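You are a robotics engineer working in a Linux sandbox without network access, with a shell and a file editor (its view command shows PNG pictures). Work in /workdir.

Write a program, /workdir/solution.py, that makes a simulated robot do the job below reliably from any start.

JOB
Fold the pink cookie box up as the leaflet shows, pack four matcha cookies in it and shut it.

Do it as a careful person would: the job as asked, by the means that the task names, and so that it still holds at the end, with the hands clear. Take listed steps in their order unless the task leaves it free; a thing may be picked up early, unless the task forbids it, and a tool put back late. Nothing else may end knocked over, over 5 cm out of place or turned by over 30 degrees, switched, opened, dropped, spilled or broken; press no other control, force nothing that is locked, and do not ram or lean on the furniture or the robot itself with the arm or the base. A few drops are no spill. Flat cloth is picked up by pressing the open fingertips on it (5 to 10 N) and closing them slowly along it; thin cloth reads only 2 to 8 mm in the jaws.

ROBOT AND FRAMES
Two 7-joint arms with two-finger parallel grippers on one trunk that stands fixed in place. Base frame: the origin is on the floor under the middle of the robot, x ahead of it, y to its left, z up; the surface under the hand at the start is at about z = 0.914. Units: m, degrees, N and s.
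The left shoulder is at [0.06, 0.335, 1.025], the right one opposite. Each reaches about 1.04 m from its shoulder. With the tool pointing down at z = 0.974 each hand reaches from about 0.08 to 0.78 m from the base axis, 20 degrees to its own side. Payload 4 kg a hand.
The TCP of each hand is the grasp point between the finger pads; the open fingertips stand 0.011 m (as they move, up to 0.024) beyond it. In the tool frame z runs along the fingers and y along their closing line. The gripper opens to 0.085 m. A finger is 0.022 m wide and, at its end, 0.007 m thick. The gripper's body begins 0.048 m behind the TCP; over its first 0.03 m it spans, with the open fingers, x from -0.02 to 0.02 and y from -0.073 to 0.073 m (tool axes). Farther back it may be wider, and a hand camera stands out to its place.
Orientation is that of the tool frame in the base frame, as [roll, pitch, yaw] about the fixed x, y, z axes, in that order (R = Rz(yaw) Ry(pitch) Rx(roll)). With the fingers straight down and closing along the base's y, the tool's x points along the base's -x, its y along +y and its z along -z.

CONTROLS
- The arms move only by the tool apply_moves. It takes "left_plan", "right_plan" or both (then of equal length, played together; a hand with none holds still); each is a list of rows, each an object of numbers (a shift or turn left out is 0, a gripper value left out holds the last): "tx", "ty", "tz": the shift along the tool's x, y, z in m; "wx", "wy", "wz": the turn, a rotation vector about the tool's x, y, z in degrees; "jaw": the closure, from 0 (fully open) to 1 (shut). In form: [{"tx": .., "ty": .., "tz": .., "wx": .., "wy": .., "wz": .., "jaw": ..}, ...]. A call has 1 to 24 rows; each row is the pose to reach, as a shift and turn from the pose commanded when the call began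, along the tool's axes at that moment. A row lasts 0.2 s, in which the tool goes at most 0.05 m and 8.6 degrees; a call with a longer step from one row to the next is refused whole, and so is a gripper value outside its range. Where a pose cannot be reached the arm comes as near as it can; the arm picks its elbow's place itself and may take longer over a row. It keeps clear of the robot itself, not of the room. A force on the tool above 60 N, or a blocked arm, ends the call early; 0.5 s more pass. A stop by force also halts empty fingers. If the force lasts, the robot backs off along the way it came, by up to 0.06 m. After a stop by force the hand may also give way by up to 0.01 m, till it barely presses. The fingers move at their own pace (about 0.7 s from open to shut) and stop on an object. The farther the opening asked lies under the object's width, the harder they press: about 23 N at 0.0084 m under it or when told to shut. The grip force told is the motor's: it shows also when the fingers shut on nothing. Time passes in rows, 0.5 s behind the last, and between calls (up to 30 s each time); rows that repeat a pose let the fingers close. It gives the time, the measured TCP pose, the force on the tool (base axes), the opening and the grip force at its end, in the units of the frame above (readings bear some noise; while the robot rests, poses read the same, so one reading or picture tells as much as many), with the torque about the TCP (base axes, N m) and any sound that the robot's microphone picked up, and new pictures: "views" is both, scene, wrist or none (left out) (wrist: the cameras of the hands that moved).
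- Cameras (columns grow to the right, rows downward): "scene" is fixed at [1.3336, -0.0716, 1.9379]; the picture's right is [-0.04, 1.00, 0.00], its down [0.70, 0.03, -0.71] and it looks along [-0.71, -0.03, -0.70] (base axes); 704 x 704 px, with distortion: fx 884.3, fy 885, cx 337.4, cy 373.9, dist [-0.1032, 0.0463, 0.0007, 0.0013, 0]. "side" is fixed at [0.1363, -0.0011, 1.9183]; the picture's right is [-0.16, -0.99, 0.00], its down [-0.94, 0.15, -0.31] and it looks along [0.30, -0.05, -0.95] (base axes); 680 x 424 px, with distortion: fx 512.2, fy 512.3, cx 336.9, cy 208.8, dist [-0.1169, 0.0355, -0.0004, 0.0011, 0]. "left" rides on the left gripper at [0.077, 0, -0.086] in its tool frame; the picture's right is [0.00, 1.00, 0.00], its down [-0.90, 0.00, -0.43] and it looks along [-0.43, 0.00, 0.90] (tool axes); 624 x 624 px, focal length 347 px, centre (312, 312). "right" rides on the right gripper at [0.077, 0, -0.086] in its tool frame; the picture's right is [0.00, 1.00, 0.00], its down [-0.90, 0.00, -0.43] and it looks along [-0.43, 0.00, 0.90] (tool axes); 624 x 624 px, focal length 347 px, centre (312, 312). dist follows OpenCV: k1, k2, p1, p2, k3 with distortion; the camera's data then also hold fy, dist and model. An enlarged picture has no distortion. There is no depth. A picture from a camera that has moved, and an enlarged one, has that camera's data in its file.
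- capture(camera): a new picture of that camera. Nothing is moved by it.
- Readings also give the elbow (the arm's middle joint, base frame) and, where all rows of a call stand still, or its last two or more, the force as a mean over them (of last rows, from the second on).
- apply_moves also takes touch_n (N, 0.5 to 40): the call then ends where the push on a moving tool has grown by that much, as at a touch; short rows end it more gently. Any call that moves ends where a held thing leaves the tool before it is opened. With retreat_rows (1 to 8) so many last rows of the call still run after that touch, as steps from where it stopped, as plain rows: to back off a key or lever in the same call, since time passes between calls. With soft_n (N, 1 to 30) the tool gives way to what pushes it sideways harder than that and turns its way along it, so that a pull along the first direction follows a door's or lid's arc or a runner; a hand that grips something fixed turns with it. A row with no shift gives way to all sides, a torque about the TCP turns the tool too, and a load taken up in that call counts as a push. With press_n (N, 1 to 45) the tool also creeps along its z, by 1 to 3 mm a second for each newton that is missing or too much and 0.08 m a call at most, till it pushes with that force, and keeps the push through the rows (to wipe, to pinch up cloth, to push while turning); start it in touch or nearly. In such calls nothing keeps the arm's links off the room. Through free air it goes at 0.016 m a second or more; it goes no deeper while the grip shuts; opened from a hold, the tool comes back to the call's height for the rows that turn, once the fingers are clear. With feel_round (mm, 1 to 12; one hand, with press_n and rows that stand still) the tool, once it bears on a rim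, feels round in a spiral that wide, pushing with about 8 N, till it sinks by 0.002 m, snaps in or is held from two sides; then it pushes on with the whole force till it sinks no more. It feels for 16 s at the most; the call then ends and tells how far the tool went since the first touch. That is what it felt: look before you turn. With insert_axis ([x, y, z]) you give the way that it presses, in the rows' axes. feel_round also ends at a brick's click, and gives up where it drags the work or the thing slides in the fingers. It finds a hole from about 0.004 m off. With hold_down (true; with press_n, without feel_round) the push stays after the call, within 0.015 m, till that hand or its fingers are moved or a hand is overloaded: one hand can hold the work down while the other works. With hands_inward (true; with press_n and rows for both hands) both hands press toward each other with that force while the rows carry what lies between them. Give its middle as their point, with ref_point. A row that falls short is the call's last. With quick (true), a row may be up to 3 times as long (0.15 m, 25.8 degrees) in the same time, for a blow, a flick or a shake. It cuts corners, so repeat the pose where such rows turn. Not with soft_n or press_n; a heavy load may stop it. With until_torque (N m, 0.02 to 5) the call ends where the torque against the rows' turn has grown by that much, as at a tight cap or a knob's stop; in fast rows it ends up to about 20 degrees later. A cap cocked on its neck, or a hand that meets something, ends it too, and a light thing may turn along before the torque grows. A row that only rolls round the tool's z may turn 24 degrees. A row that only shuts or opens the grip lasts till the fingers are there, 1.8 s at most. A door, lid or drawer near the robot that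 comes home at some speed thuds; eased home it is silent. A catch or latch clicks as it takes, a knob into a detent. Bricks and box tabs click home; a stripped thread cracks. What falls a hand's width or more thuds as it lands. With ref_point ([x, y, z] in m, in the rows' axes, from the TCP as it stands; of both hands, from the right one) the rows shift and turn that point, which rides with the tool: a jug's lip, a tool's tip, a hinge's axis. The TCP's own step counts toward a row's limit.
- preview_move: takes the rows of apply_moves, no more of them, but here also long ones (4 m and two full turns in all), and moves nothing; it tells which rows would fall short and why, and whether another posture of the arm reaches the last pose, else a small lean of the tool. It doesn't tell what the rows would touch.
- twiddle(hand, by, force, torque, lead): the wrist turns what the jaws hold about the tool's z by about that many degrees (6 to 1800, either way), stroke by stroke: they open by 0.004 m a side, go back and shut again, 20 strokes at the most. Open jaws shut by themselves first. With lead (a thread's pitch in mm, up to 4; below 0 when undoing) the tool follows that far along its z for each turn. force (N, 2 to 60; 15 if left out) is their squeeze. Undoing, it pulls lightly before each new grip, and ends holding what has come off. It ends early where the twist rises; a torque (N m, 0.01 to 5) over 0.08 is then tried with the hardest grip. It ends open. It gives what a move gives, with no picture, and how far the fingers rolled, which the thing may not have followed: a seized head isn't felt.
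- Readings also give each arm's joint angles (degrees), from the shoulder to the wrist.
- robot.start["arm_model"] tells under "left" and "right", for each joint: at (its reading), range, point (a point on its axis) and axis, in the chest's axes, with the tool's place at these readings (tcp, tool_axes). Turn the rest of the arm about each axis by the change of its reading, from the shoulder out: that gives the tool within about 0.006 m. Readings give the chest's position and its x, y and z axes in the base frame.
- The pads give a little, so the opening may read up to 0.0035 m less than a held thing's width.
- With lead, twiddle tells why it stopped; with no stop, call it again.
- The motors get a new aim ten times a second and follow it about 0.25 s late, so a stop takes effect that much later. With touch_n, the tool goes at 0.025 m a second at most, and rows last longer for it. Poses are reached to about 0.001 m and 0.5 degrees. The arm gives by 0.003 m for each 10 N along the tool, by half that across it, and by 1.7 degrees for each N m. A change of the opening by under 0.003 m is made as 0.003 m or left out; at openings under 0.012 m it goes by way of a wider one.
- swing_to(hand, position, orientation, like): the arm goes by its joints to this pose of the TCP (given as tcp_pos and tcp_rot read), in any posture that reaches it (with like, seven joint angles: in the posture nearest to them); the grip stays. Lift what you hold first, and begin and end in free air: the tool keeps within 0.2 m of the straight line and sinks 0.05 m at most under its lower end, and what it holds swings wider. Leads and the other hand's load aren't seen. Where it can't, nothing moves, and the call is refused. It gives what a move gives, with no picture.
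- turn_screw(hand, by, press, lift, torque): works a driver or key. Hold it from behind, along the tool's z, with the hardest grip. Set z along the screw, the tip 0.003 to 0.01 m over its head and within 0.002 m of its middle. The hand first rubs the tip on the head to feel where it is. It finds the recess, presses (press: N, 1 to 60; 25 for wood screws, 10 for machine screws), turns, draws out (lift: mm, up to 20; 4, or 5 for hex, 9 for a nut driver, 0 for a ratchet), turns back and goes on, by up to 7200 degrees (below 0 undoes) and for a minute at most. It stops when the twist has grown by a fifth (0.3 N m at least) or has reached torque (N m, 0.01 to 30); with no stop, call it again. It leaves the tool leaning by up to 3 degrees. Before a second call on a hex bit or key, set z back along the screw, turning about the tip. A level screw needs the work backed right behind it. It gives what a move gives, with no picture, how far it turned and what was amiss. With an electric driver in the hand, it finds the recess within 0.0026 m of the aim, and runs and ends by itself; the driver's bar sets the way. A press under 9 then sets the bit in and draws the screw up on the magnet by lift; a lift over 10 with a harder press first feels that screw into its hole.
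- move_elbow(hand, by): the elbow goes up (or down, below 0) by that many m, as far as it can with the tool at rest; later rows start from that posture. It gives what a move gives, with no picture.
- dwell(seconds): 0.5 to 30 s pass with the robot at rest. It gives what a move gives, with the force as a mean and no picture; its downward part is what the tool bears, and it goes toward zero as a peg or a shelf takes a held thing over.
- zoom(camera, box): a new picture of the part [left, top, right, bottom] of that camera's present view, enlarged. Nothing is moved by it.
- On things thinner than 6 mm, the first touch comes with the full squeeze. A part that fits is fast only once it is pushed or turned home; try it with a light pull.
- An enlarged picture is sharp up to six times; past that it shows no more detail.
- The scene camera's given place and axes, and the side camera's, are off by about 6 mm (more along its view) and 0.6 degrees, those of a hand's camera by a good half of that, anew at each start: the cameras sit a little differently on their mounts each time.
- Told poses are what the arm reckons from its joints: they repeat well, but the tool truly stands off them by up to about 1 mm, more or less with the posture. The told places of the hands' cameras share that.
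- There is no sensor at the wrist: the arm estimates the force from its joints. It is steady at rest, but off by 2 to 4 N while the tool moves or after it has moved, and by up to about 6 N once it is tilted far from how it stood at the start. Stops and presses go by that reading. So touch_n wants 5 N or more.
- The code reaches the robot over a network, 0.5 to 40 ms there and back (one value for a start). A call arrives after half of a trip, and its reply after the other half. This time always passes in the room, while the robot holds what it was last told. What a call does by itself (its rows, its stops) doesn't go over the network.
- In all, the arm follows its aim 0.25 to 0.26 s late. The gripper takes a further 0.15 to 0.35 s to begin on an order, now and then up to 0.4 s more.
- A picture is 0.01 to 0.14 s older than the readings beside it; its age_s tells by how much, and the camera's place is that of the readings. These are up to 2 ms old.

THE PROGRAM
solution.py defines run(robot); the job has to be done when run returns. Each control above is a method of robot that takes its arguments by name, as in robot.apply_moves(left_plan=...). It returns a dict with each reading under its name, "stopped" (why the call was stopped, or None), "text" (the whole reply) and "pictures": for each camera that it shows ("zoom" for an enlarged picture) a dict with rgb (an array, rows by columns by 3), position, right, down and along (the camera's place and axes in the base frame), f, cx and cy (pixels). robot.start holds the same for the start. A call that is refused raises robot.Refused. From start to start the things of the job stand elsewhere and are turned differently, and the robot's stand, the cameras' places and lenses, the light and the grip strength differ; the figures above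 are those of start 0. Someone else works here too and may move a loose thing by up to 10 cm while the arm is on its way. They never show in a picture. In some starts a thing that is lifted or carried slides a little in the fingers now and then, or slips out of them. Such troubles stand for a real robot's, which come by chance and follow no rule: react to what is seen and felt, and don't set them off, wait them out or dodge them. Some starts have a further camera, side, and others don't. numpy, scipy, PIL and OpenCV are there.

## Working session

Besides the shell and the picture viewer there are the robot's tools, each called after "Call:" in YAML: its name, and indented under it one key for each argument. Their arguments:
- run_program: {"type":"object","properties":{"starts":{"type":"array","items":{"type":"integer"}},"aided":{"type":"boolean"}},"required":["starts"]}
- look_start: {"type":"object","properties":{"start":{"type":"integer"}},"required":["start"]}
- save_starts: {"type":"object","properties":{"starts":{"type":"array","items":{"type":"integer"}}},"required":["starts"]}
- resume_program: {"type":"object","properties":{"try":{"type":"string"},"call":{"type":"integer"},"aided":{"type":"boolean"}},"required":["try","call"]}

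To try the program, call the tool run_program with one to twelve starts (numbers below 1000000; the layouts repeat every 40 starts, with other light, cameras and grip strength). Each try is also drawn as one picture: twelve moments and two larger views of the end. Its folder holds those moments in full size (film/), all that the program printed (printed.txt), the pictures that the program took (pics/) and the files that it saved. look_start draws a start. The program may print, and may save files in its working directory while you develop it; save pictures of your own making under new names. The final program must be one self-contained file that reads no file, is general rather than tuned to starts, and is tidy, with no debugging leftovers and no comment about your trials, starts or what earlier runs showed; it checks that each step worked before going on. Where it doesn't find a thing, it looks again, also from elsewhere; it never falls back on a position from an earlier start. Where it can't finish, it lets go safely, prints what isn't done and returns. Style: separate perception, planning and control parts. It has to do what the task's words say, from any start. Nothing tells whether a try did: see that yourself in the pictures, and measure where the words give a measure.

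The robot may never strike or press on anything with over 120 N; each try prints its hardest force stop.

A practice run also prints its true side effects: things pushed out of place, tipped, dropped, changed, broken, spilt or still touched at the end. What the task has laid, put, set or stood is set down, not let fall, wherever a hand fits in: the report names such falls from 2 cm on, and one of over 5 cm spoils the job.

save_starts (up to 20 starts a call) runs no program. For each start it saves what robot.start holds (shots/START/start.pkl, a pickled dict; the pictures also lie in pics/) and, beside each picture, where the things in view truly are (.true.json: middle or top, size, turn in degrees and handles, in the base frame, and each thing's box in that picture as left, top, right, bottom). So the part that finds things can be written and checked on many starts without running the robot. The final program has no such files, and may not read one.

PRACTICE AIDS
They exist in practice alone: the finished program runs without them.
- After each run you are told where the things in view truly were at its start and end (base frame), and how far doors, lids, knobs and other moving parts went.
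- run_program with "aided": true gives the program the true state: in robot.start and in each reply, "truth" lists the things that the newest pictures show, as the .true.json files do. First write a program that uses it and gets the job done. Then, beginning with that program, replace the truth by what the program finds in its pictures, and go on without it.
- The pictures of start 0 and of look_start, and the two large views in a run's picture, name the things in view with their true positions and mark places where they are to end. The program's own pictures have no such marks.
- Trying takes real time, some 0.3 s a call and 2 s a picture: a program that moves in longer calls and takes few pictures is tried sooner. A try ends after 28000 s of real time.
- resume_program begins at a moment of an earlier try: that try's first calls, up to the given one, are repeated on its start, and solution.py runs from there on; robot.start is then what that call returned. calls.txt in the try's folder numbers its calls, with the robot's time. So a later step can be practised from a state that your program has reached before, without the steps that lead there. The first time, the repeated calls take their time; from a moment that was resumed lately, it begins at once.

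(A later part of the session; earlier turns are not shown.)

Call:
run_program:
  starts: [0,3,4,5,8,13,16,18]
  aided: true

```text
start 0: the program ran to its end; ended at 465 s after 291 calls; force stops 0; side effects: none; picture: runs/054_start0/film.png
truly, at the start (base frame, m): pink cookie box middle [0.445, -0.122, 0.915], turned -153.0 degrees; matcha cookie middle [0.443, 0.211, 0.923], turned -16.0 degrees; pink cookie box inside top [0.446, -0.124, 0.917], turned -153.0 degrees; matcha cookie middle [0.627, 0.112, 0.923], turned 112.0 degrees; matcha cookie middle [0.365, 0.103, 0.923], turned -78.0 degrees; matcha cookie middle [0.538, 0.09, 0.923], turned 72.0 degrees; pink cookie box right back ear middle [0.403, -0.263, 0.915], turned to 0.0 degrees (shut 90.0, open 0.0); pink cookie box right side middle [0.354, -0.168, 0.915], turned to -0.0 degrees (shut 90.0, open 0.0); pink cookie box back wall middle [0.493, -0.218, 0.915], turned to -0.0 degrees (shut 90.0, open 0.0); pink cookie box right lid wing middle [0.459, -0.352, 0.915], turned to 0.0 degrees (shut 90.0, open 0.0); pink cookie box lid middle [0.539, -0.308, 0.915], turned to 0.0 degrees (shut 90.0, open 0.0); pink cookie box right front ear middle [0.306, -0.072, 0.915], turned to -0.0 degrees (shut 90.0, open 0.0); pink cookie box left back ear middle [0.584, -0.171, 0.915], turned to 0.0 degrees (shut 90.0, open 0.0); pink cookie box left side middle [0.536, -0.076, 0.915], turned to -0.0 degrees (shut 90.0, open 0.0); pink cookie box front wall middle [0.397, -0.027, 0.915], turned to -0.0 degrees (shut 90.0, open 0.0); pink cookie box inner wall middle [0.372, 0.023, 0.915], turned to 0.0 degrees (shut 90.0, open 0.0)
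truly, at the end (base frame, m): pink cookie box middle [0.458, -0.131, 0.915], turned 179.0 degrees; matcha cookie middle [0.443, 0.211, 0.923], turned -16.0 degrees; pink cookie box inside top [0.458, -0.132, 0.917], turned 179.0 degrees; matcha cookie middle [0.627, 0.112, 0.923], turned 112.0 degrees; matcha cookie middle [0.365, 0.103, 0.923], turned -78.0 degrees; matcha cookie middle [0.538, 0.09, 0.923], turned 72.0 degrees; pink cookie box right lid wing middle [0.363, -0.34, 0.916], turned to 0.0 degrees (shut 90.0, open 0.0); pink cookie box lid flap middle [0.452, -0.436, 0.916], turned to 0.0 degrees (shut 90.0, open 0.0); pink cookie box lid middle [0.454, -0.339, 0.916], turned to -0.0 degrees (shut 90.0, open 0.0); pink cookie box right back ear middle [0.407, -0.207, 0.942], turned to 92.1 degrees (shut 90.0, open 0.0); pink cookie box back wall middle [0.456, -0.237, 0.916], turned to 0.0 degrees (shut 90.0, open 0.0); pink cookie box left lid wing middle [0.545, -0.344, 0.916], turned to 0.0 degrees (shut 90.0, open 0.0); pink cookie box left back ear middle [0.506, -0.209, 0.942], turned to 91.0 degrees (shut 90.0, open 0.0); pink cookie box right side middle [0.38, -0.129, 0.941], turned to 87.5 degrees (shut 90.0, open 0.0); white rose middle [0.702, 0.536, 0.93], turned -103.0 degrees; white rose middle [0.726, 0.572, 0.942], turned -143.0 degrees
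truly, parts that move: pink cookie box right back ear turns from 90 (shut) to 0 (open) degrees: 0 at the start, -26.9 to 157.8 on the way, 92.1 at the end; pink cookie box right side turns from 90 (shut) to 0 (open) degrees: -0 at the start, -0 to 145.8 on the way, 87.5 at the end; pink cookie box back wall turns from 90 (shut) to 0 (open) degrees: -0 at the start, -0.2 to 0.5 on the way, 0 at the end; pink cookie box right lid wing turns from 90 (shut) to 0 (open) degrees: 0 at the start, 0 to 0 on the way, 0 at the end; pink cookie box lid turns from 90 (shut) to 0 (open) degrees: 0 at the start, -0.3 to 0.1 on the way, -0 at the end; pink cookie box right front ear turns from 90 (shut) to 0 (open) degrees: -0 at the start, -26.9 to 150.1 on the way, 87.5 at the end; pink cookie box left back ear turns from 90 (shut) to 0 (open) degrees: 0 at the start, -26.9 to 156.9 on the way, 91 at the end; pink cookie box left side turns from 90 (shut) to 0 (open) degrees: -0 at the start, -0 to 145.8 on the way, 87.4 at the end
Stopped: the front wall doesn't lock. Not done: folding the front wall, folding the back wall, folding the flap and wings, setting the tray level, packing the cookies, shutting the lid.

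start 3: the program ran to its end; ended at 770 s after 464 calls; force stops 0; side effects: none; picture: runs/054_start3/film.png
truly, at the start (base frame, m): pink cookie box middle [0.488, -0.047, 0.915], turned -173.0 degrees; matcha cookie middle [0.496, 0.172, 0.923], turned -20.0 degrees; pink cookie box inside top [0.488, -0.048, 0.917], turned -173.0 degrees; matcha cookie middle [0.576, 0.172, 0.923], turned 50.0 degrees; matcha cookie middle [0.621, 0.262, 0.923], turned 132.0 degrees; matcha cookie middle [0.476, 0.266, 0.923], turned -102.0 degrees; pink cookie box right side middle [0.387, -0.058, 0.915], turned to -0.0 degrees (shut 90.0, open 0.0); pink cookie box right back ear middle [0.399, -0.164, 0.915], turned to 0.0 degrees (shut 90.0, open 0.0); pink cookie box right front ear middle [0.374, 0.048, 0.915], turned to -0.0 degrees (shut 90.0, open 0.0); pink cookie box inner wall middle [0.469, 0.115, 0.915], turned to 0.0 degrees (shut 90.0, open 0.0); pink cookie box wall top middle [0.472, 0.087, 0.915], turned to -0.0 degrees (shut 90.0, open 0.0); pink cookie box back wall middle [0.5, -0.153, 0.915], turned to -0.0 degrees (shut 90.0, open 0.0); pink cookie box front wall middle [0.475, 0.059, 0.915], turned to -0.0 degrees (shut 90.0, open 0.0); pink cookie box right lid wing middle [0.421, -0.267, 0.915], turned to 0.0 degrees (shut 90.0, open 0.0); pink cookie box left side middle [0.589, -0.035, 0.915], turned to -0.0 degrees (shut 90.0, open 0.0); pink cookie box lid middle [0.511, -0.254, 0.915], turned to 0.0 degrees (shut 90.0, open 0.0)
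truly, at the end (base frame, m): pink cookie box middle [0.482, -0.026, 0.915], turned 179.0 degrees; matcha cookie middle [0.511, -0.058, 0.926], turned 102.0 degrees; pink cookie box inside top [0.482, -0.028, 0.917], turned 179.0 degrees; matcha cookie middle [0.454, -0.057, 0.926], turned 109.0 degrees; matcha cookie middle [0.51, -0.003, 0.926], turned 40.0 degrees; matcha cookie middle [0.456, -0.001, 0.926], turned -133.0 degrees; pink cookie box right back ear middle [0.432, -0.104, 0.941], turned to 89.5 degrees (shut 90.0, open 0.0); pink cookie box back wall middle [0.481, -0.109, 0.941], turned to 87.6 degrees (shut 90.0, open 0.0); pink cookie box left back ear middle [0.53, -0.105, 0.941], turned to 89.6 degrees (shut 90.0, open 0.0); pink cookie box right lid wing middle [0.412, -0.03, 0.944], turned to 96.0 degrees (shut 90.0, open 0.0); pink cookie box right side middle [0.405, -0.025, 0.941], turned to 89.5 degrees (shut 90.0, open 0.0); pink cookie box lid middle [0.482, -0.033, 0.963], turned to 93.9 degrees (shut 90.0, open 0.0); white rose middle [0.752, 0.536, 0.93], turned -103.0 degrees; pink cookie box right front ear middle [0.436, 0.053, 0.941], turned to 89.6 degrees (shut 90.0, open 0.0); pink cookie box wall top middle [0.483, 0.052, 0.966], turned to 84.5 degrees (shut 90.0, open 0.0); pink cookie box front wall middle [0.483, 0.055, 0.941], turned to 89.4 degrees (shut 90.0, open 0.0)
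truly, parts that move: pink cookie box right side turns from 90 (shut) to 0 (open) degrees: -0 at the start, -0 to 144 on the way, 89.5 at the end; pink cookie box right back ear turns from 90 (shut) to 0 (open) degrees: 0 at the start, -22 to 157.7 on the way, 89.5 at the end; pink cookie box right front ear turns from 90 (shut) to 0 (open) degrees: -0 at the start, -22.1 to 148.9 on the way, 89.6 at the end; pink cookie box inner wall turns from 90 (shut) to 0 (open) degrees: 0 at the start, 0 to 109.7 on the way, 94.6 at the end; pink cookie box wall top turns from 90 (shut) to 0 (open) degrees: -0 at the start, -0 to 98.3 on the way, 84.5 at the end; pink cookie box back wall turns from 90 (shut) to 0 (open) degrees: -0 at the start, -0.1 to 90.5 on the way, 87.6 at the end; pink cookie box front wall turns from 90 (shut) to 0 (open) degrees: -0 at the start, -0 to 90.6 on the way, 89.4 at the end; pink cookie box right lid wing turns from 90 (shut) to 0 (open) degrees: 0 at the start, 0 to 165.1 on the way, 96 at the end
The box is folded, packed with four cookies and shut.

start 4: the program ran to its end; ended at 773 s after 465 calls; force stops 0; side effects: none; picture: runs/054_start4/film.png
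truly, at the start (base frame, m): pink cookie box middle [0.518, -0.11, 0.915], turned 166.0 degrees; matcha cookie middle [0.562, 0.127, 0.923], turned 35.0 degrees; pink cookie box inside top [0.518, -0.112, 0.917], turned 166.0 degrees; matcha cookie middle [0.483, 0.168, 0.923], turned 11.0 degrees; matcha cookie middle [0.407, 0.171, 0.923], turned -101.0 degrees; matcha cookie middle [0.649, 0.164, 0.923], turned 111.0 degrees; pink cookie box right back ear middle [0.394, -0.189, 0.915], turned to 0.0 degrees (shut 90.0, open 0.0); pink cookie box right side middle [0.42, -0.086, 0.915], turned to -0.0 degrees (shut 90.0, open 0.0); pink cookie box back wall middle [0.493, -0.214, 0.915], turned to -0.0 degrees (shut 90.0, open 0.0); pink cookie box right lid wing middle [0.379, -0.293, 0.915], turned to 0.0 degrees (shut 90.0, open 0.0); pink cookie box lid middle [0.468, -0.312, 0.915], turned to 0.0 degrees (shut 90.0, open 0.0); pink cookie box right front ear middle [0.446, 0.019, 0.915], turned to -0.0 degrees (shut 90.0, open 0.0); pink cookie box left back ear middle [0.591, -0.238, 0.915], turned to 0.0 degrees (shut 90.0, open 0.0); pink cookie box left side middle [0.617, -0.135, 0.915], turned to -0.0 degrees (shut 90.0, open 0.0); pink cookie box front wall middle [0.544, -0.007, 0.915], turned to -0.0 degrees (shut 90.0, open 0.0); pink cookie box wall top middle [0.551, 0.021, 0.915], turned to -0.0 degrees (shut 90.0, open 0.0)
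truly, at the end (base frame, m): pink cookie box middle [0.485, -0.104, 0.915], turned 179.0 degrees; matcha cookie middle [0.511, -0.137, 0.926], turned 83.0 degrees; pink cookie box inside top [0.485, -0.106, 0.917], turned 179.0 degrees; matcha cookie middle [0.456, -0.134, 0.926], turned 94.0 degrees; matcha cookie middle [0.513, -0.08, 0.926], turned 70.0 degrees; matcha cookie middle [0.457, -0.078, 0.926], turned -131.0 degrees; pink cookie box right back ear middle [0.435, -0.182, 0.941], turned to 89.5 degrees (shut 90.0, open 0.0); pink cookie box back wall middle [0.484, -0.187, 0.941], turned to 87.5 degrees (shut 90.0, open 0.0); pink cookie box left back ear middle [0.533, -0.183, 0.941], turned to 89.5 degrees (shut 90.0, open 0.0); pink cookie box right lid wing middle [0.415, -0.107, 0.946], turned to 96.3 degrees (shut 90.0, open 0.0); pink cookie box right side middle [0.408, -0.103, 0.941], turned to 89.3 degrees (shut 90.0, open 0.0); pink cookie box lid middle [0.485, -0.111, 0.965], turned to 92.9 degrees (shut 90.0, open 0.0); pink cookie box left lid wing middle [0.555, -0.109, 0.946], turned to 96.0 degrees (shut 90.0, open 0.0); pink cookie box left side middle [0.562, -0.105, 0.941], turned to 89.3 degrees (shut 90.0, open 0.0); white rose middle [0.752, 0.486, 0.93], turned -103.0 degrees; white rose middle [0.776, 0.522, 0.942], turned -143.0 degrees
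truly, parts that move: pink cookie box right back ear turns from 90 (shut) to 0 (open) degrees: 0 at the start, -24.4 to 158.2 on the way, 89.5 at the end; pink cookie box right side turns from 90 (shut) to 0 (open) degrees: -0 at the start, -0 to 144.9 on the way, 89.3 at the end; pink cookie box back wall turns from 90 (shut) to 0 (open) degrees: -0 at the start, -0.1 to 90.5 on the way, 87.5 at the end; pink cookie box right lid wing turns from 90 (shut) to 0 (open) degrees: 0 at the start, 0 to 165.5 on the way, 96.3 at the end; pink cookie box lid turns from 90 (shut) to 0 (open) degrees: 0 at the start, -0.3 to 92.9 on the way, 92.9 at the end; pink cookie box right front ear turns from 90 (shut) to 0 (open) degrees: -0 at the start, -24.4 to 147.8 on the way, 89.6 at the end; pink cookie box left back ear turns from 90 (shut) to 0 (open) degrees: 0 at the start, -26.2 to 157.9 on the way, 89.5 at the end; pink cookie box left side turns from 90 (shut) to 0 (open) degrees: -0 at the start, -0 to 145.6 on the way, 89.3 at the end
The box is folded, packed with four cookies and shut.

start 5: the program ran to its end; ended at 783 s after 454 calls; force stops 0; side effects: none; picture: runs/054_start5/film.png
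truly, at the start (base frame, m): pink cookie box middle [0.512, -0.203, 0.915], turned 172.0 degrees; matcha cookie middle [0.654, -0.011, 0.923], turned 150.0 degrees; pink cookie box inside top [0.512, -0.205, 0.917], turned 172.0 degrees; matcha cookie middle [0.576, 0.072, 0.923], turned 50.0 degrees; matcha cookie middle [0.419, 0.045, 0.923], turned -90.0 degrees; matcha cookie middle [0.492, 0.099, 0.923], turned -15.0 degrees; pink cookie box inner wall middle [0.534, -0.041, 0.915], turned to 0.0 degrees (shut 90.0, open 0.0); pink cookie box right side middle [0.412, -0.19, 0.915], turned to -0.0 degrees (shut 90.0, open 0.0); pink cookie box right front ear middle [0.426, -0.083, 0.915], turned to -0.0 degrees (shut 90.0, open 0.0); pink cookie box wall top middle [0.53, -0.069, 0.915], turned to -0.0 degrees (shut 90.0, open 0.0); pink cookie box front wall middle [0.527, -0.097, 0.915], turned to -0.0 degrees (shut 90.0, open 0.0); pink cookie box right back ear middle [0.398, -0.295, 0.915], turned to 0.0 degrees (shut 90.0, open 0.0); pink cookie box back wall middle [0.498, -0.309, 0.915], turned to -0.0 degrees (shut 90.0, open 0.0); pink cookie box left front ear middle [0.627, -0.11, 0.915], turned to -0.0 degrees (shut 90.0, open 0.0); white rose middle [0.769, 0.399, 0.93], turned -99.0 degrees; white rose middle [0.752, 0.436, 0.93], turned -103.0 degrees
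truly, at the end (base frame, m): pink cookie box middle [0.482, -0.111, 0.915], turned 180.0 degrees; matcha cookie middle [0.511, -0.143, 0.926], turned 120.0 degrees; pink cookie box inside top [0.482, -0.112, 0.917], turned 180.0 degrees; matcha cookie middle [0.455, -0.142, 0.926], turned 110.0 degrees; matcha cookie middle [0.511, -0.087, 0.926], turned 44.0 degrees; matcha cookie middle [0.456, -0.086, 0.926], turned -92.0 degrees; pink cookie box right back ear middle [0.433, -0.189, 0.941], turned to 89.4 degrees (shut 90.0, open 0.0); pink cookie box back wall middle [0.482, -0.193, 0.941], turned to 87.6 degrees (shut 90.0, open 0.0); pink cookie box left back ear middle [0.53, -0.19, 0.941], turned to 89.4 degrees (shut 90.0, open 0.0); pink cookie box right lid wing middle [0.412, -0.115, 0.945], turned to 96.2 degrees (shut 90.0, open 0.0); pink cookie box right side middle [0.406, -0.11, 0.941], turned to 89.6 degrees (shut 90.0, open 0.0); pink cookie box lid middle [0.482, -0.118, 0.964], turned to 93.6 degrees (shut 90.0, open 0.0); pink cookie box left lid wing middle [0.552, -0.116, 0.945], turned to 95.5 degrees (shut 90.0, open 0.0); pink cookie box left side middle [0.559, -0.111, 0.941], turned to 89.5 degrees (shut 90.0, open 0.0); pink cookie box right front ear middle [0.435, -0.032, 0.941], turned to 89.6 degrees (shut 90.0, open 0.0); pink cookie box wall top middle [0.483, -0.032, 0.966], turned to 88.1 degrees (shut 90.0, open 0.0)
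truly, parts that move: pink cookie box inner wall turns from 90 (shut) to 0 (open) degrees: 0 at the start, 0 to 109.8 on the way, 91.1 at the end; pink cookie box right side turns from 90 (shut) to 0 (open) degrees: -0 at the start, -0 to 145.7 on the way, 89.6 at the end; pink cookie box right front ear turns from 90 (shut) to 0 (open) degrees: -0 at the start, -26.8 to 150 on the way, 89.6 at the end; pink cookie box wall top turns from 90 (shut) to 0 (open) degrees: -0 at the start, -0 to 97.8 on the way, 88.1 at the end; pink cookie box front wall turns from 90 (shut) to 0 (open) degrees: -0 at the start, -0 to 90.5 on the way, 89.4 at the end; pink cookie box right back ear turns from 90 (shut) to 0 (open) degrees: 0 at the start, -26.7 to 156.2 on the way, 89.4 at the end; pink cookie box back wall turns from 90 (shut) to 0 (open) degrees: -0 at the start, -0.1 to 90.5 on the way, 87.6 at the end; pink cookie box left front ear turns from 90 (shut) to 0 (open) degrees: -0 at the start, -27.9 to 150.6 on the way, 89.6 at the end
The box is folded, packed with four cookies and shut.

start 8: the program ran to its end; ended at 761 s after 456 calls; force stops 0; side effects: none; picture: runs/054_start8/film.png
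truly, at the start (base frame, m): pink cookie box middle [0.527, -0.097, 0.915], turned -173.0 degrees; matcha cookie middle [0.478, 0.173, 0.923], turned 11.0 degrees; pink cookie box inside top [0.527, -0.099, 0.917], turned -173.0 degrees; matcha cookie middle [0.656, 0.108, 0.923], turned 101.0 degrees; matcha cookie middle [0.575, 0.214, 0.923], turned 64.0 degrees; matcha cookie middle [0.464, 0.263, 0.923], turned -75.0 degrees; pink cookie box right side middle [0.426, -0.109, 0.915], turned to -0.0 degrees (shut 90.0, open 0.0); pink cookie box right back ear middle [0.438, -0.215, 0.915], turned to 0.0 degrees (shut 90.0, open 0.0); pink cookie box right front ear middle [0.414, -0.002, 0.915], turned to -0.0 degrees (shut 90.0, open 0.0); pink cookie box back wall middle [0.539, -0.203, 0.915], turned to -0.0 degrees (shut 90.0, open 0.0); pink cookie box front wall middle [0.515, 0.009, 0.915], turned to -0.0 degrees (shut 90.0, open 0.0); pink cookie box wall top middle [0.512, 0.037, 0.915], turned to -0.0 degrees (shut 90.0, open 0.0); pink cookie box left side middle [0.628, -0.086, 0.915], turned to -0.0 degrees (shut 90.0, open 0.0); pink cookie box inner wall middle [0.508, 0.065, 0.915], turned to 0.0 degrees (shut 90.0, open 0.0); pink cookie box left back ear middle [0.64, -0.191, 0.915], turned to 0.0 degrees (shut 90.0, open 0.0); pink cookie box right lid wing middle [0.461, -0.318, 0.915], turned to 0.0 degrees (shut 90.0, open 0.0)
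truly, at the end (base frame, m): pink cookie box middle [0.482, -0.076, 0.915], turned -180.0 degrees; matcha cookie middle [0.51, -0.11, 0.926], turned 70.0 degrees; pink cookie box inside top [0.482, -0.078, 0.917], turned -180.0 degrees; matcha cookie middle [0.456, -0.107, 0.926], turned 123.0 degrees; matcha cookie middle [0.51, -0.054, 0.926], turned 70.0 degrees; matcha cookie middle [0.455, -0.052, 0.926], turned -105.0 degrees; pink cookie box right back ear middle [0.434, -0.155, 0.941], turned to 89.4 degrees (shut 90.0, open 0.0); pink cookie box back wall middle [0.482, -0.159, 0.941], turned to 87.6 degrees (shut 90.0, open 0.0); pink cookie box left back ear middle [0.531, -0.155, 0.941], turned to 89.5 degrees (shut 90.0, open 0.0); pink cookie box right lid wing middle [0.413, -0.08, 0.945], turned to 96.7 degrees (shut 90.0, open 0.0); pink cookie box right side middle [0.406, -0.076, 0.941], turned to 89.5 degrees (shut 90.0, open 0.0); pink cookie box lid middle [0.482, -0.083, 0.964], turned to 93.7 degrees (shut 90.0, open 0.0); pink cookie box left lid wing middle [0.552, -0.08, 0.945], turned to 95.7 degrees (shut 90.0, open 0.0); white rose middle [0.752, 0.536, 0.93], turned -103.0 degrees; pink cookie box left side middle [0.559, -0.076, 0.941], turned to 89.5 degrees (shut 90.0, open 0.0); white rose middle [0.776, 0.572, 0.942], turned -143.0 degrees
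truly, parts that move: pink cookie box right side turns from 90 (shut) to 0 (open) degrees: -0 at the start, -0 to 145.2 on the way, 89.5 at the end; pink cookie box right back ear turns from 90 (shut) to 0 (open) degrees: 0 at the start, -25.2 to 156.9 on the way, 89.4 at the end; pink cookie box right front ear turns from 90 (shut) to 0 (open) degrees: -0 at the start, -25.2 to 149.6 on the way, 89.6 at the end; pink cookie box back wall turns from 90 (shut) to 0 (open) degrees: -0 at the start, -0.1 to 90.5 on the way, 87.6 at the end; pink cookie box front wall turns from 90 (shut) to 0 (open) degrees: -0 at the start, -0 to 90.6 on the way, 89.4 at the end; pink cookie box wall top turns from 90 (shut) to 0 (open) degrees: -0 at the start, -0 to 98.2 on the way, 90.5 at the end; pink cookie box left side turns from 90 (shut) to 0 (open) degrees: -0 at the start, -0 to 145.6 on the way, 89.5 at the end; pink cookie box inner wall turns from 90 (shut) to 0 (open) degrees: 0 at the start, 0 to 109.9 on the way, 88.7 at the end
The box is folded, packed with four cookies and shut.

start 13: the program ran to its end; ended at 771 s after 448 calls; force stops 0; side effects: none; picture: runs/054_start13/film.png
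truly, at the start (base frame, m): pink cookie box middle [0.503, -0.089, 0.915], turned 178.0 degrees; matcha cookie middle [0.413, 0.232, 0.923], turned -91.0 degrees; pink cookie box inside top [0.503, -0.091, 0.917], turned 178.0 degrees; matcha cookie middle [0.663, 0.173, 0.923], turned 107.0 degrees; matcha cookie middle [0.492, 0.162, 0.923], turned -20.0 degrees; matcha cookie middle [0.573, 0.22, 0.923], turned 40.0 degrees; pink cookie box right side middle [0.401, -0.085, 0.915], turned to -0.0 degrees (shut 90.0, open 0.0); pink cookie box right back ear middle [0.397, -0.191, 0.915], turned to 0.0 degrees (shut 90.0, open 0.0); pink cookie box right front ear middle [0.405, 0.022, 0.915], turned to -0.0 degrees (shut 90.0, open 0.0); pink cookie box back wall middle [0.499, -0.196, 0.915], turned to -0.0 degrees (shut 90.0, open 0.0); pink cookie box front wall middle [0.507, 0.018, 0.915], turned to -0.0 degrees (shut 90.0, open 0.0); pink cookie box wall top middle [0.508, 0.046, 0.915], turned to -0.0 degrees (shut 90.0, open 0.0); pink cookie box right lid wing middle [0.403, -0.297, 0.915], turned to 0.0 degrees (shut 90.0, open 0.0); pink cookie box inner wall middle [0.509, 0.074, 0.915], turned to 0.0 degrees (shut 90.0, open 0.0); pink cookie box left side middle [0.604, -0.093, 0.915], turned to -0.0 degrees (shut 90.0, open 0.0); pink cookie box lid middle [0.495, -0.297, 0.915], turned to 0.0 degrees (shut 90.0, open 0.0)
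truly, at the end (base frame, m): pink cookie box middle [0.48, -0.069, 0.915], turned -180.0 degrees; matcha cookie middle [0.508, -0.1, 0.926], turned 78.0 degrees; pink cookie box inside top [0.48, -0.07, 0.917], turned -180.0 degrees; matcha cookie middle [0.454, -0.098, 0.926], turned 98.0 degrees; matcha cookie middle [0.509, -0.043, 0.926], turned 41.0 degrees; matcha cookie middle [0.452, -0.045, 0.926], turned -122.0 degrees; pink cookie box right back ear middle [0.432, -0.147, 0.941], turned to 89.4 degrees (shut 90.0, open 0.0); pink cookie box back wall middle [0.481, -0.151, 0.941], turned to 87.6 degrees (shut 90.0, open 0.0); pink cookie box left back ear middle [0.529, -0.147, 0.941], turned to 89.5 degrees (shut 90.0, open 0.0); pink cookie box right lid wing middle [0.411, -0.073, 0.945], turned to 96.5 degrees (shut 90.0, open 0.0); pink cookie box right side middle [0.404, -0.069, 0.941], turned to 89.5 degrees (shut 90.0, open 0.0); pink cookie box lid middle [0.48, -0.076, 0.964], turned to 93.3 degrees (shut 90.0, open 0.0); pink cookie box left lid wing middle [0.551, -0.072, 0.945], turned to 95.3 degrees (shut 90.0, open 0.0); white rose middle [0.752, 0.536, 0.93], turned -103.0 degrees; pink cookie box left side middle [0.557, -0.068, 0.941], turned to 89.4 degrees (shut 90.0, open 0.0); white rose middle [0.776, 0.572, 0.942], turned -143.0 degrees
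truly, parts that move: pink cookie box right side turns from 90 (shut) to 0 (open) degrees: -0 at the start, -0 to 145.6 on the way, 89.5 at the end; pink cookie box right back ear turns from 90 (shut) to 0 (open) degrees: 0 at the start, -26.4 to 156.7 on the way, 89.4 at the end; pink cookie box right front ear turns from 90 (shut) to 0 (open) degrees: -0 at the start, -26.4 to 151.3 on the way, 89.6 at the end; pink cookie box back wall turns from 90 (shut) to 0 (open) degrees: -0 at the start, -0.3 to 90.5 on the way, 87.6 at the end; pink cookie box front wall turns from 90 (shut) to 0 (open) degrees: -0 at the start, -0 to 90.5 on the way, 89.4 at the end; pink cookie box wall top turns from 90 (shut) to 0 (open) degrees: -0 at the start, -0 to 98.1 on the way, 89.1 at the end; pink cookie box right lid wing turns from 90 (shut) to 0 (open) degrees: 0 at the start, 0 to 165.7 on the way, 96.5 at the end; pink cookie box inner wall turns from 90 (shut) to 0 (open) degrees: 0 at the start, 0 to 107.4 on the way, 90.1 at the end
The box is folded, packed with four cookies and shut.

start 16: the program ran to its end; ended at 719 s after 450 calls; force stops 0; side effects: none; picture: runs/054_start16/film.png
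truly, at the start (base frame, m): pink cookie box middle [0.53, -0.106, 0.915], turned 160.0 degrees; matcha cookie middle [0.543, 0.199, 0.923], turned -11.0 degrees; pink cookie box inside top [0.53, -0.108, 0.917], turned 160.0 degrees; matcha cookie middle [0.621, 0.165, 0.923], turned 54.0 degrees; matcha cookie middle [0.705, 0.22, 0.923], turned 100.0 degrees; matcha cookie middle [0.463, 0.116, 0.923], turned -63.0 degrees; pink cookie box right back ear middle [0.399, -0.171, 0.915], turned to 0.0 degrees (shut 90.0, open 0.0); pink cookie box right side middle [0.435, -0.071, 0.915], turned to -0.0 degrees (shut 90.0, open 0.0); pink cookie box right lid wing middle [0.372, -0.274, 0.915], turned to 0.0 degrees (shut 90.0, open 0.0); pink cookie box back wall middle [0.494, -0.206, 0.915], turned to -0.0 degrees (shut 90.0, open 0.0); pink cookie box right front ear middle [0.472, 0.03, 0.915], turned to -0.0 degrees (shut 90.0, open 0.0); pink cookie box lid middle [0.459, -0.302, 0.915], turned to -0.0 degrees (shut 90.0, open 0.0); pink cookie box front wall middle [0.567, -0.006, 0.915], turned to -0.0 degrees (shut 90.0, open 0.0); pink cookie box wall top middle [0.577, 0.021, 0.915], turned to -0.0 degrees (shut 90.0, open 0.0); pink cookie box left back ear middle [0.589, -0.241, 0.915], turned to 0.0 degrees (shut 90.0, open 0.0); pink cookie box left side middle [0.626, -0.141, 0.915], turned to -0.0 degrees (shut 90.0, open 0.0)
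truly, at the end (base frame, m): pink cookie box middle [0.496, -0.09, 0.915], turned -180.0 degrees; matcha cookie middle [0.527, -0.122, 0.926], turned 70.0 degrees; pink cookie box inside top [0.496, -0.092, 0.917], turned -180.0 degrees; matcha cookie middle [0.472, -0.122, 0.926], turned 115.0 degrees; matcha cookie middle [0.463, 0.116, 0.923], turned -63.0 degrees; matcha cookie middle [0.543, 0.199, 0.923], turned -11.0 degrees; pink cookie box lid flap middle [0.498, -0.322, 1.067], turned to 60.4 degrees (shut 90.0, open 0.0); pink cookie box right lid wing middle [0.428, -0.258, 1.014], turned to 97.7 degrees (shut 90.0, open 0.0); pink cookie box lid middle [0.497, -0.268, 0.998], turned to 0.1 degrees (shut 90.0, open 0.0); pink cookie box left lid wing middle [0.567, -0.258, 1.014], turned to 95.9 degrees (shut 90.0, open 0.0); pink cookie box right back ear middle [0.448, -0.168, 0.941], turned to 91.4 degrees (shut 90.0, open 0.0); pink cookie box back wall middle [0.497, -0.191, 0.932], turned to 40.4 degrees (shut 90.0, open 0.0); pink cookie box left back ear middle [0.546, -0.167, 0.941], turned to 91.6 degrees (shut 90.0, open 0.0); pink cookie box right side middle [0.42, -0.09, 0.941], turned to 89.4 degrees (shut 90.0, open 0.0); pink cookie box left side middle [0.573, -0.09, 0.941], turned to 89.2 degrees (shut 90.0, open 0.0); pink cookie box wall top middle [0.496, -0.012, 0.966], turned to 90.0 degrees (shut 90.0, open 0.0)
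truly, parts that move: pink cookie box right back ear turns from 90 (shut) to 0 (open) degrees: 0 at the start, -26.6 to 158.7 on the way, 91.4 at the end; pink cookie box right side turns from 90 (shut) to 0 (open) degrees: -0 at the start, -0 to 145.7 on the way, 89.4 at the end; pink cookie box right lid wing turns from 90 (shut) to 0 (open) degrees: 0 at the start, 0 to 166.8 on the way, 97.7 at the end; pink cookie box back wall turns from 90 (shut) to 0 (open) degrees: -0 at the start, -0.3 to 90.3 on the way, 40.4 at the end; pink cookie box right front ear turns from 90 (shut) to 0 (open) degrees: -0 at the start, -26.7 to 147.6 on the way, 89.6 at the end; pink cookie box lid turns from 90 (shut) to 0 (open) degrees: -0 at the start, -0.3 to 0.2 on the way, 0.1 at the end; pink cookie box front wall turns from 90 (shut) to 0 (open) degrees: -0 at the start, -0 to 90.5 on the way, 89.4 at the end; pink cookie box wall top turns from 90 (shut) to 0 (open) degrees: -0 at the start, -0 to 97.7 on the way, 90 at the end
Stopped: a cookie is missing from the box. Not done: packing the cookies, shutting the lid.

start 18: the program ran to its end; ended at 361 s after 219 calls; force stops 0; side effects: none; picture: runs/054_start18/film.png
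truly, at the start (base frame, m): pink cookie box middle [0.496, -0.177, 0.915], turned 165.0 degrees; matcha cookie middle [0.527, 0.176, 0.923], turned 63.0 degrees; pink cookie box inside top [0.496, -0.179, 0.917], turned 165.0 degrees; matcha cookie middle [0.441, 0.109, 0.923], turned -21.0 degrees; matcha cookie middle [0.399, 0.019, 0.923], turned -73.0 degrees; matcha cookie middle [0.605, 0.157, 0.923], turned 91.0 degrees; pink cookie box right back ear middle [0.37, -0.253, 0.915], turned to 0.0 degrees (shut 90.0, open 0.0); pink cookie box right side middle [0.398, -0.15, 0.915], turned to -0.0 degrees (shut 90.0, open 0.0); pink cookie box back wall middle [0.468, -0.28, 0.915], turned to -0.0 degrees (shut 90.0, open 0.0); pink cookie box right lid wing middle [0.352, -0.357, 0.915], turned to 0.0 degrees (shut 90.0, open 0.0); pink cookie box lid middle [0.441, -0.378, 0.915], turned to 0.0 degrees (shut 90.0, open 0.0); pink cookie box right front ear middle [0.427, -0.047, 0.915], turned to -0.0 degrees (shut 90.0, open 0.0); pink cookie box left back ear middle [0.566, -0.307, 0.915], turned to 0.0 degrees (shut 90.0, open 0.0); pink cookie box left side middle [0.594, -0.204, 0.915], turned to -0.0 degrees (shut 90.0, open 0.0); pink cookie box front wall middle [0.525, -0.074, 0.915], turned to -0.0 degrees (shut 90.0, open 0.0); pink cookie box left lid wing middle [0.528, -0.405, 0.915], turned to 0.0 degrees (shut 90.0, open 0.0)
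truly, at the end (base frame, m): pink cookie box middle [0.459, -0.213, 0.915], turned 179.0 degrees; matcha cookie middle [0.527, 0.176, 0.923], turned 63.0 degrees; pink cookie box inside top [0.459, -0.215, 0.917], turned 179.0 degrees; matcha cookie middle [0.441, 0.109, 0.923], turned -21.0 degrees; matcha cookie middle [0.399, 0.019, 0.923], turned -73.0 degrees; matcha cookie middle [0.605, 0.157, 0.923], turned 91.0 degrees; pink cookie box right lid wing middle [0.364, -0.423, 0.916], turned to 0.0 degrees (shut 90.0, open 0.0); pink cookie box lid flap middle [0.454, -0.518, 0.916], turned to 0.0 degrees (shut 90.0, open 0.0); pink cookie box lid middle [0.455, -0.421, 0.916], turned to -0.2 degrees (shut 90.0, open 0.0); pink cookie box right back ear middle [0.405, -0.287, 0.945], turned to 95.8 degrees (shut 90.0, open 0.0); pink cookie box back wall middle [0.457, -0.32, 0.916], turned to 0.1 degrees (shut 90.0, open 0.0); pink cookie box left lid wing middle [0.547, -0.426, 0.916], turned to 0.0 degrees (shut 90.0, open 0.0); pink cookie box left back ear middle [0.511, -0.291, 0.945], turned to 91.7 degrees (shut 90.0, open 0.0); pink cookie box right side middle [0.379, -0.211, 0.94], turned to 79.9 degrees (shut 90.0, open 0.0); white rose middle [0.702, 0.486, 0.93], turned -103.0 degrees; white rose middle [0.726, 0.522, 0.942], turned -143.0 degrees
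truly, parts that move: pink cookie box right back ear turns from 90 (shut) to 0 (open) degrees: 0 at the start, -26.8 to 163.9 on the way, 95.8 at the end; pink cookie box right side turns from 90 (shut) to 0 (open) degrees: -0 at the start, -0 to 145.7 on the way, 79.9 at the end; pink cookie box back wall turns from 90 (shut) to 0 (open) degrees: -0 at the start, -0 to 0.3 on the way, 0.1 at the end; pink cookie box right lid wing turns from 90 (shut) to 0 (open) degrees: 0 at the start, 0 to 0 on the way, 0 at the end; pink cookie box lid turns from 90 (shut) to 0 (open) degrees: 0 at the start, -0.3 to 0 on the way, -0.2 at the end; pink cookie box right front ear turns from 90 (shut) to 0 (open) degrees: -0 at the start, -26.8 to 149.5 on the way, 87.1 at the end; pink cookie box left back ear turns from 90 (shut) to 0 (open) degrees: 0 at the start, -27.9 to 157.8 on the way, 91.7 at the end; pink cookie box left side turns from 90 (shut) to 0 (open) degrees: -0 at the start, -0 to 146.5 on the way, 80.8 at the end
Stopped: the box can't be made out. Not done: folding the ears, folding the front wall, folding the back wall, folding the flap and wings, setting the tray level, packing the cookies, shutting the lid.
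```

```bash
cd /workdir
tail -22 runs/054_start0/log.txt | cut -c1-170; echo; tail -8 runs/054_start18/log.txt | cut -c1-170; echo; tail -28 runs/054_start16/log.txt | cut -c1-170
```

```text
243 #37 fold_ear/approach OK (455 -130 -1.4) err 0.7 -0.1 -0.6 0.96 [97, 285] 
258 #39 fold_ears/fold_ear OK (456 -130 -1.4) err 0.5 0.5 -0.5 0.92 [162, 270]  ns=82/81 nbe=92/92
260 #41 hold/approach OK (455 -130 -1.5) err 0.1 0.9 -0.6 0.89 [150, 244] 
270 #43 fold_ear/approach OK (457 -129 -1.4) err 1.8 1.0 -0.4 0.94 [131, 210] 
285 #45 fold_ears/fold_ear OK (458 -130 -1.3) err 2.0 0.6 -0.5 0.97 [128, 228]  ffe=88/88
288 #47 fold_ear/approach OK (458 -130 -1.2) err 1.4 -0.1 -0.4 0.95 [72, 275] 
303 #49 fold_ears/fold_ear OK (458 -130 -1.1) err 1.2 -0.2 -0.3 0.94 [150, 290]  nfe=88/88
309 #51 level_ears/approach OK (458 -130 -1.1) err 0.7 -0.2 -0.4 0.91 [151, 255] 
317 #53 fold_front_wall/level_ears OK (458 -130 -1.1) err 1.1 0.3 -0.4 0.93 [130, 233]  ns=88/88 fs=88/88
320 #55 fold_by_edge/approach OK (457 -130 -1.1) err -0.0 0.4 -0.4 0.90 [43, 286] 
337 #57 fold_front_wall/fold_by_edge OK (458 -130 -1.2) err 1.0 -0.3 -0.6 0.91 [0, 267]  fw=42/38 wt=0/8
344 #59 roll_front_wall/approach OK (459 -130 -1.1) err 1.2 -0.3 -0.5 0.91 [142, 274]  wt=0/8
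373 #61 fold_front_wall OK (460 -128 -1.1) err 1.6 1.7 -0.4 0.96 [111, 207]  fw=92/90 wt=82/70 iw=102/109 ns=91/90
380 #63 roll_front_wall/approach OK (461 -130 -1.2) err 2.6 -0.6 -0.6 0.96 [161, 242]  wt=82/70 iw=102/109
399 #65 fold_front_wall OK (460 -128 -1.2) err 1.6 1.4 -0.5 0.96 [77, 204]  fw=92/90 wt=81/70 iw=102/109
407 #67 roll_front_wall/approach OK (461 -131 -1.2) err 2.4 -0.7 -0.4 0.98 [162, 245]  wt=81/70 iw=102/108
   ! 414 fold_front_wall/roll_front_wall  stopped in row 4 (left hand): the held thing left the tool; the commanded pose is now the measured one
425 #69 fold_front_wall OK (461 -129 -1.4) err 1.3 0.8 -0.5 0.95 [78, 207]  fw=91/90 wt=81/70 iw=103/109
433 #71 roll_front_wall/approach OK (462 -131 -1.5) err 2.7 -0.8 -0.5 0.98 [194, 216]  wt=81/70 iw=103/109
   ! 444 fold_front_wall/roll_front_wall  stopped in row 4 (left hand): the held thing left the tool; the commanded pose is now the measured one
451 #73 fold_front_wall OK (461 -130 -1.6) err 1.5 0.2 -0.5 0.97 [78, 199]  fw=53/52 wt=50/52 iw=66/64
Stopped: the front wall doesn't lock. Not done: folding the front wall, folding the back wall, folding the flap and wings, setting the tray level, packing the cookies, sh

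312 #73 fold_ears/fold_ear OK (460 -213 -1.2) err 0.5 -0.1 0.1 0.69 [133, 15, 68, 75] S ffe=88/86
317 #77 fold_ear/approach FAIL (443 -210 -1.9) err -15.9 2.6 -0.7 0.54 [28, 115] S ns=97/80 nfe=-25/-12
317 #77 fold_ear/approach FAIL (458 -211 -1.6) err -1.4 1.8 -0.4 0.43 [58, 44, 38, 40] S nfe=-18/-12 fs=97/81
321 #77 fold_ear/approach OK (458 -213 -1.2) err -0.9 -0.2 -0.2 0.45 [77, 36, 40, 40, 118, 41] S nfe=-13/-12 fs=99/81
338 #83 fold_ears/fold_ear FAIL (458 -214 -1.5) err -1.6 -1.3 -0.5 0.44 [140, 36] S nfe=88/87 fs=98/81
338 #83 fold_ears/fold_ear FAIL (460 -213 -1.0) err 0.2 -0.9 0.1 0.43 [142, 33, 41, 38] S nfe=87/87 fs=100/81
344 #83 fold_ears/fold_ear FAIL (460 -214 -1.0) err 0.2 -1.1 0.1 0.44 [152, 6, 41, 38, 195, 6] S nfe=88/87 fs=81/81
Stopped: the box can't be made out. Not done: folding the ears, folding the front wall, folding the back wall, folding the flap and wings, setting the tray level, packing

598 #104 cookies clos [209, 309, 0]~1 [-34, 206, 0]~1 [47, 289, 0]~1 [127, 256, 0]~3
605 #105 pack_cookies/place_cookie OK (499 -91 -0.0) err 2.3 -0.6 -0.2 0.91 [122, 114]  wt=74/90 iw=98/89 ns=74/89 nfe=83/90
610 #107 cookies pack [-27, 203, 0]~9 [54, 287, 0]~10 [29, -31, 3]~1 [131, 256, 0]~9
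615 #109 cookies clos [123, 256, 0]~1 [43, 291, 0]~2 [-27, 203, 0]~9 [29, -31, 3]~1
618 #110 cookies pack [124, 255, 0]~2 [-27, 203, 0]~9 [44, 291, 0]~1 [29, -31, 3]~1
621 #112 cookies clos [123, 256, 0]~1 [43, 291, 0]~2 [-27, 203, 0]~9 [29, -31, 3]~1
622 #113 cookies clos [122, 256, 0]~0 [43, 291, 0]~2 [-27, 203, 0]~9 [29, -31, 3]~1
630 #114 pack_cookies/place_cookie OK (499 -91 -0.2) err 2.3 -0.5 -0.4 0.76 [63, 111] S wt=74/90 iw=98/89 ns=70/89
635 #116 cookies pack [-28, 203, 0]~9 [53, 287, 0]~10 [29, -34, 3]~3 [-26, -33, 3]~1
640 #118 cookies clos [43, 290, 0]~0 [-28, 203, 0]~9 [29, -34, 3]~3 [-26, -33, 3]~1
643 #119 cookies pack [-18, -40, 3]~12 [37, -42, 3]~14 [44, 289, 0]~1 [-32, 204, 0]~5
648 #121 cookies clos [27, -29, 3]~3 [-24, -28, 3]~4 [44, 289, 0]~1 [-32, 204, 0]~5
652 #122 cookies pack [-28, 203, 0]~9 [53, 287, 0]~10 [29, -31, 3]~1 [-26, -30, 3]~2
656 #124 cookies clos [43, 290, 0]~0 [-28, 203, 0]~9 [29, -31, 3]~1 [-26, -30, 3]~2
660 #125 cookies pack [-18, -40, 3]~12 [38, -42, 3]~14 [44, 289, 0]~1 [-32, 204, 0]~5
666 #127 cookies clos [27, -29, 3]~3 [-24, -29, 3]~4 [44, 289, 0]~1 [-32, 204, 0]~5
669 #128 cookies pack [-28, 203, 0]~9 [53, 287, 0]~10 [-27, -30, 3]~2 [29, -30, 3]~1
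674 #130 cookies clos [43, 290, 0]~0 [-28, 203, 0]~9 [-27, -30, 3]~2 [29, -30, 3]~1
677 #131 cookies pack [-18, -40, 3]~12 [37, -42, 3]~14 [44, 289, 0]~1 [-32, 204, 0]~5
682 #133 cookies clos [27, -29, 3]~3 [-24, -28, 3]~5 [44, 289, 0]~1 [-32, 204, 0]~5
685 #134 cookies pack [53, 287, 0]~10 [-28, 203, 0]~9 [29, -30, 3]~1 [-26, -30, 3]~2
690 #136 cookies clos [43, 290, 0]~0 [-28, 203, 0]~9 [29, -30, 3]~1 [-26, -30, 3]~2
694 #137 cookies pack [-18, -40, 3]~12 [37, -42, 3]~14 [44, 289, 0]~1 [-32, 204, 0]~5
702 #139 cookies clos [27, -29, 3]~2 [-24, -29, 3]~4 [44, 289, 0]~1 [-32, 204, 0]~5
705 #140 cookies pack [53, 287, 0]~10 [-28, 203, 0]~9 [29, -30, 3]~1 [-26, -30, 3]~2
710 #142 cookies clos [43, 290, 0]~0 [-28, 203, 0]~9 [29, -30, 3]~1 [-26, -30, 3]~2
713 #143 cookies pack [-18, -40, 3]~12 [38, -42, 3]~14 [44, 289, 0]~1 [-32, 204, 0]~5
Stopped: a cookie is missing from the box. Not done: packing the cookies, shutting the lid.
```

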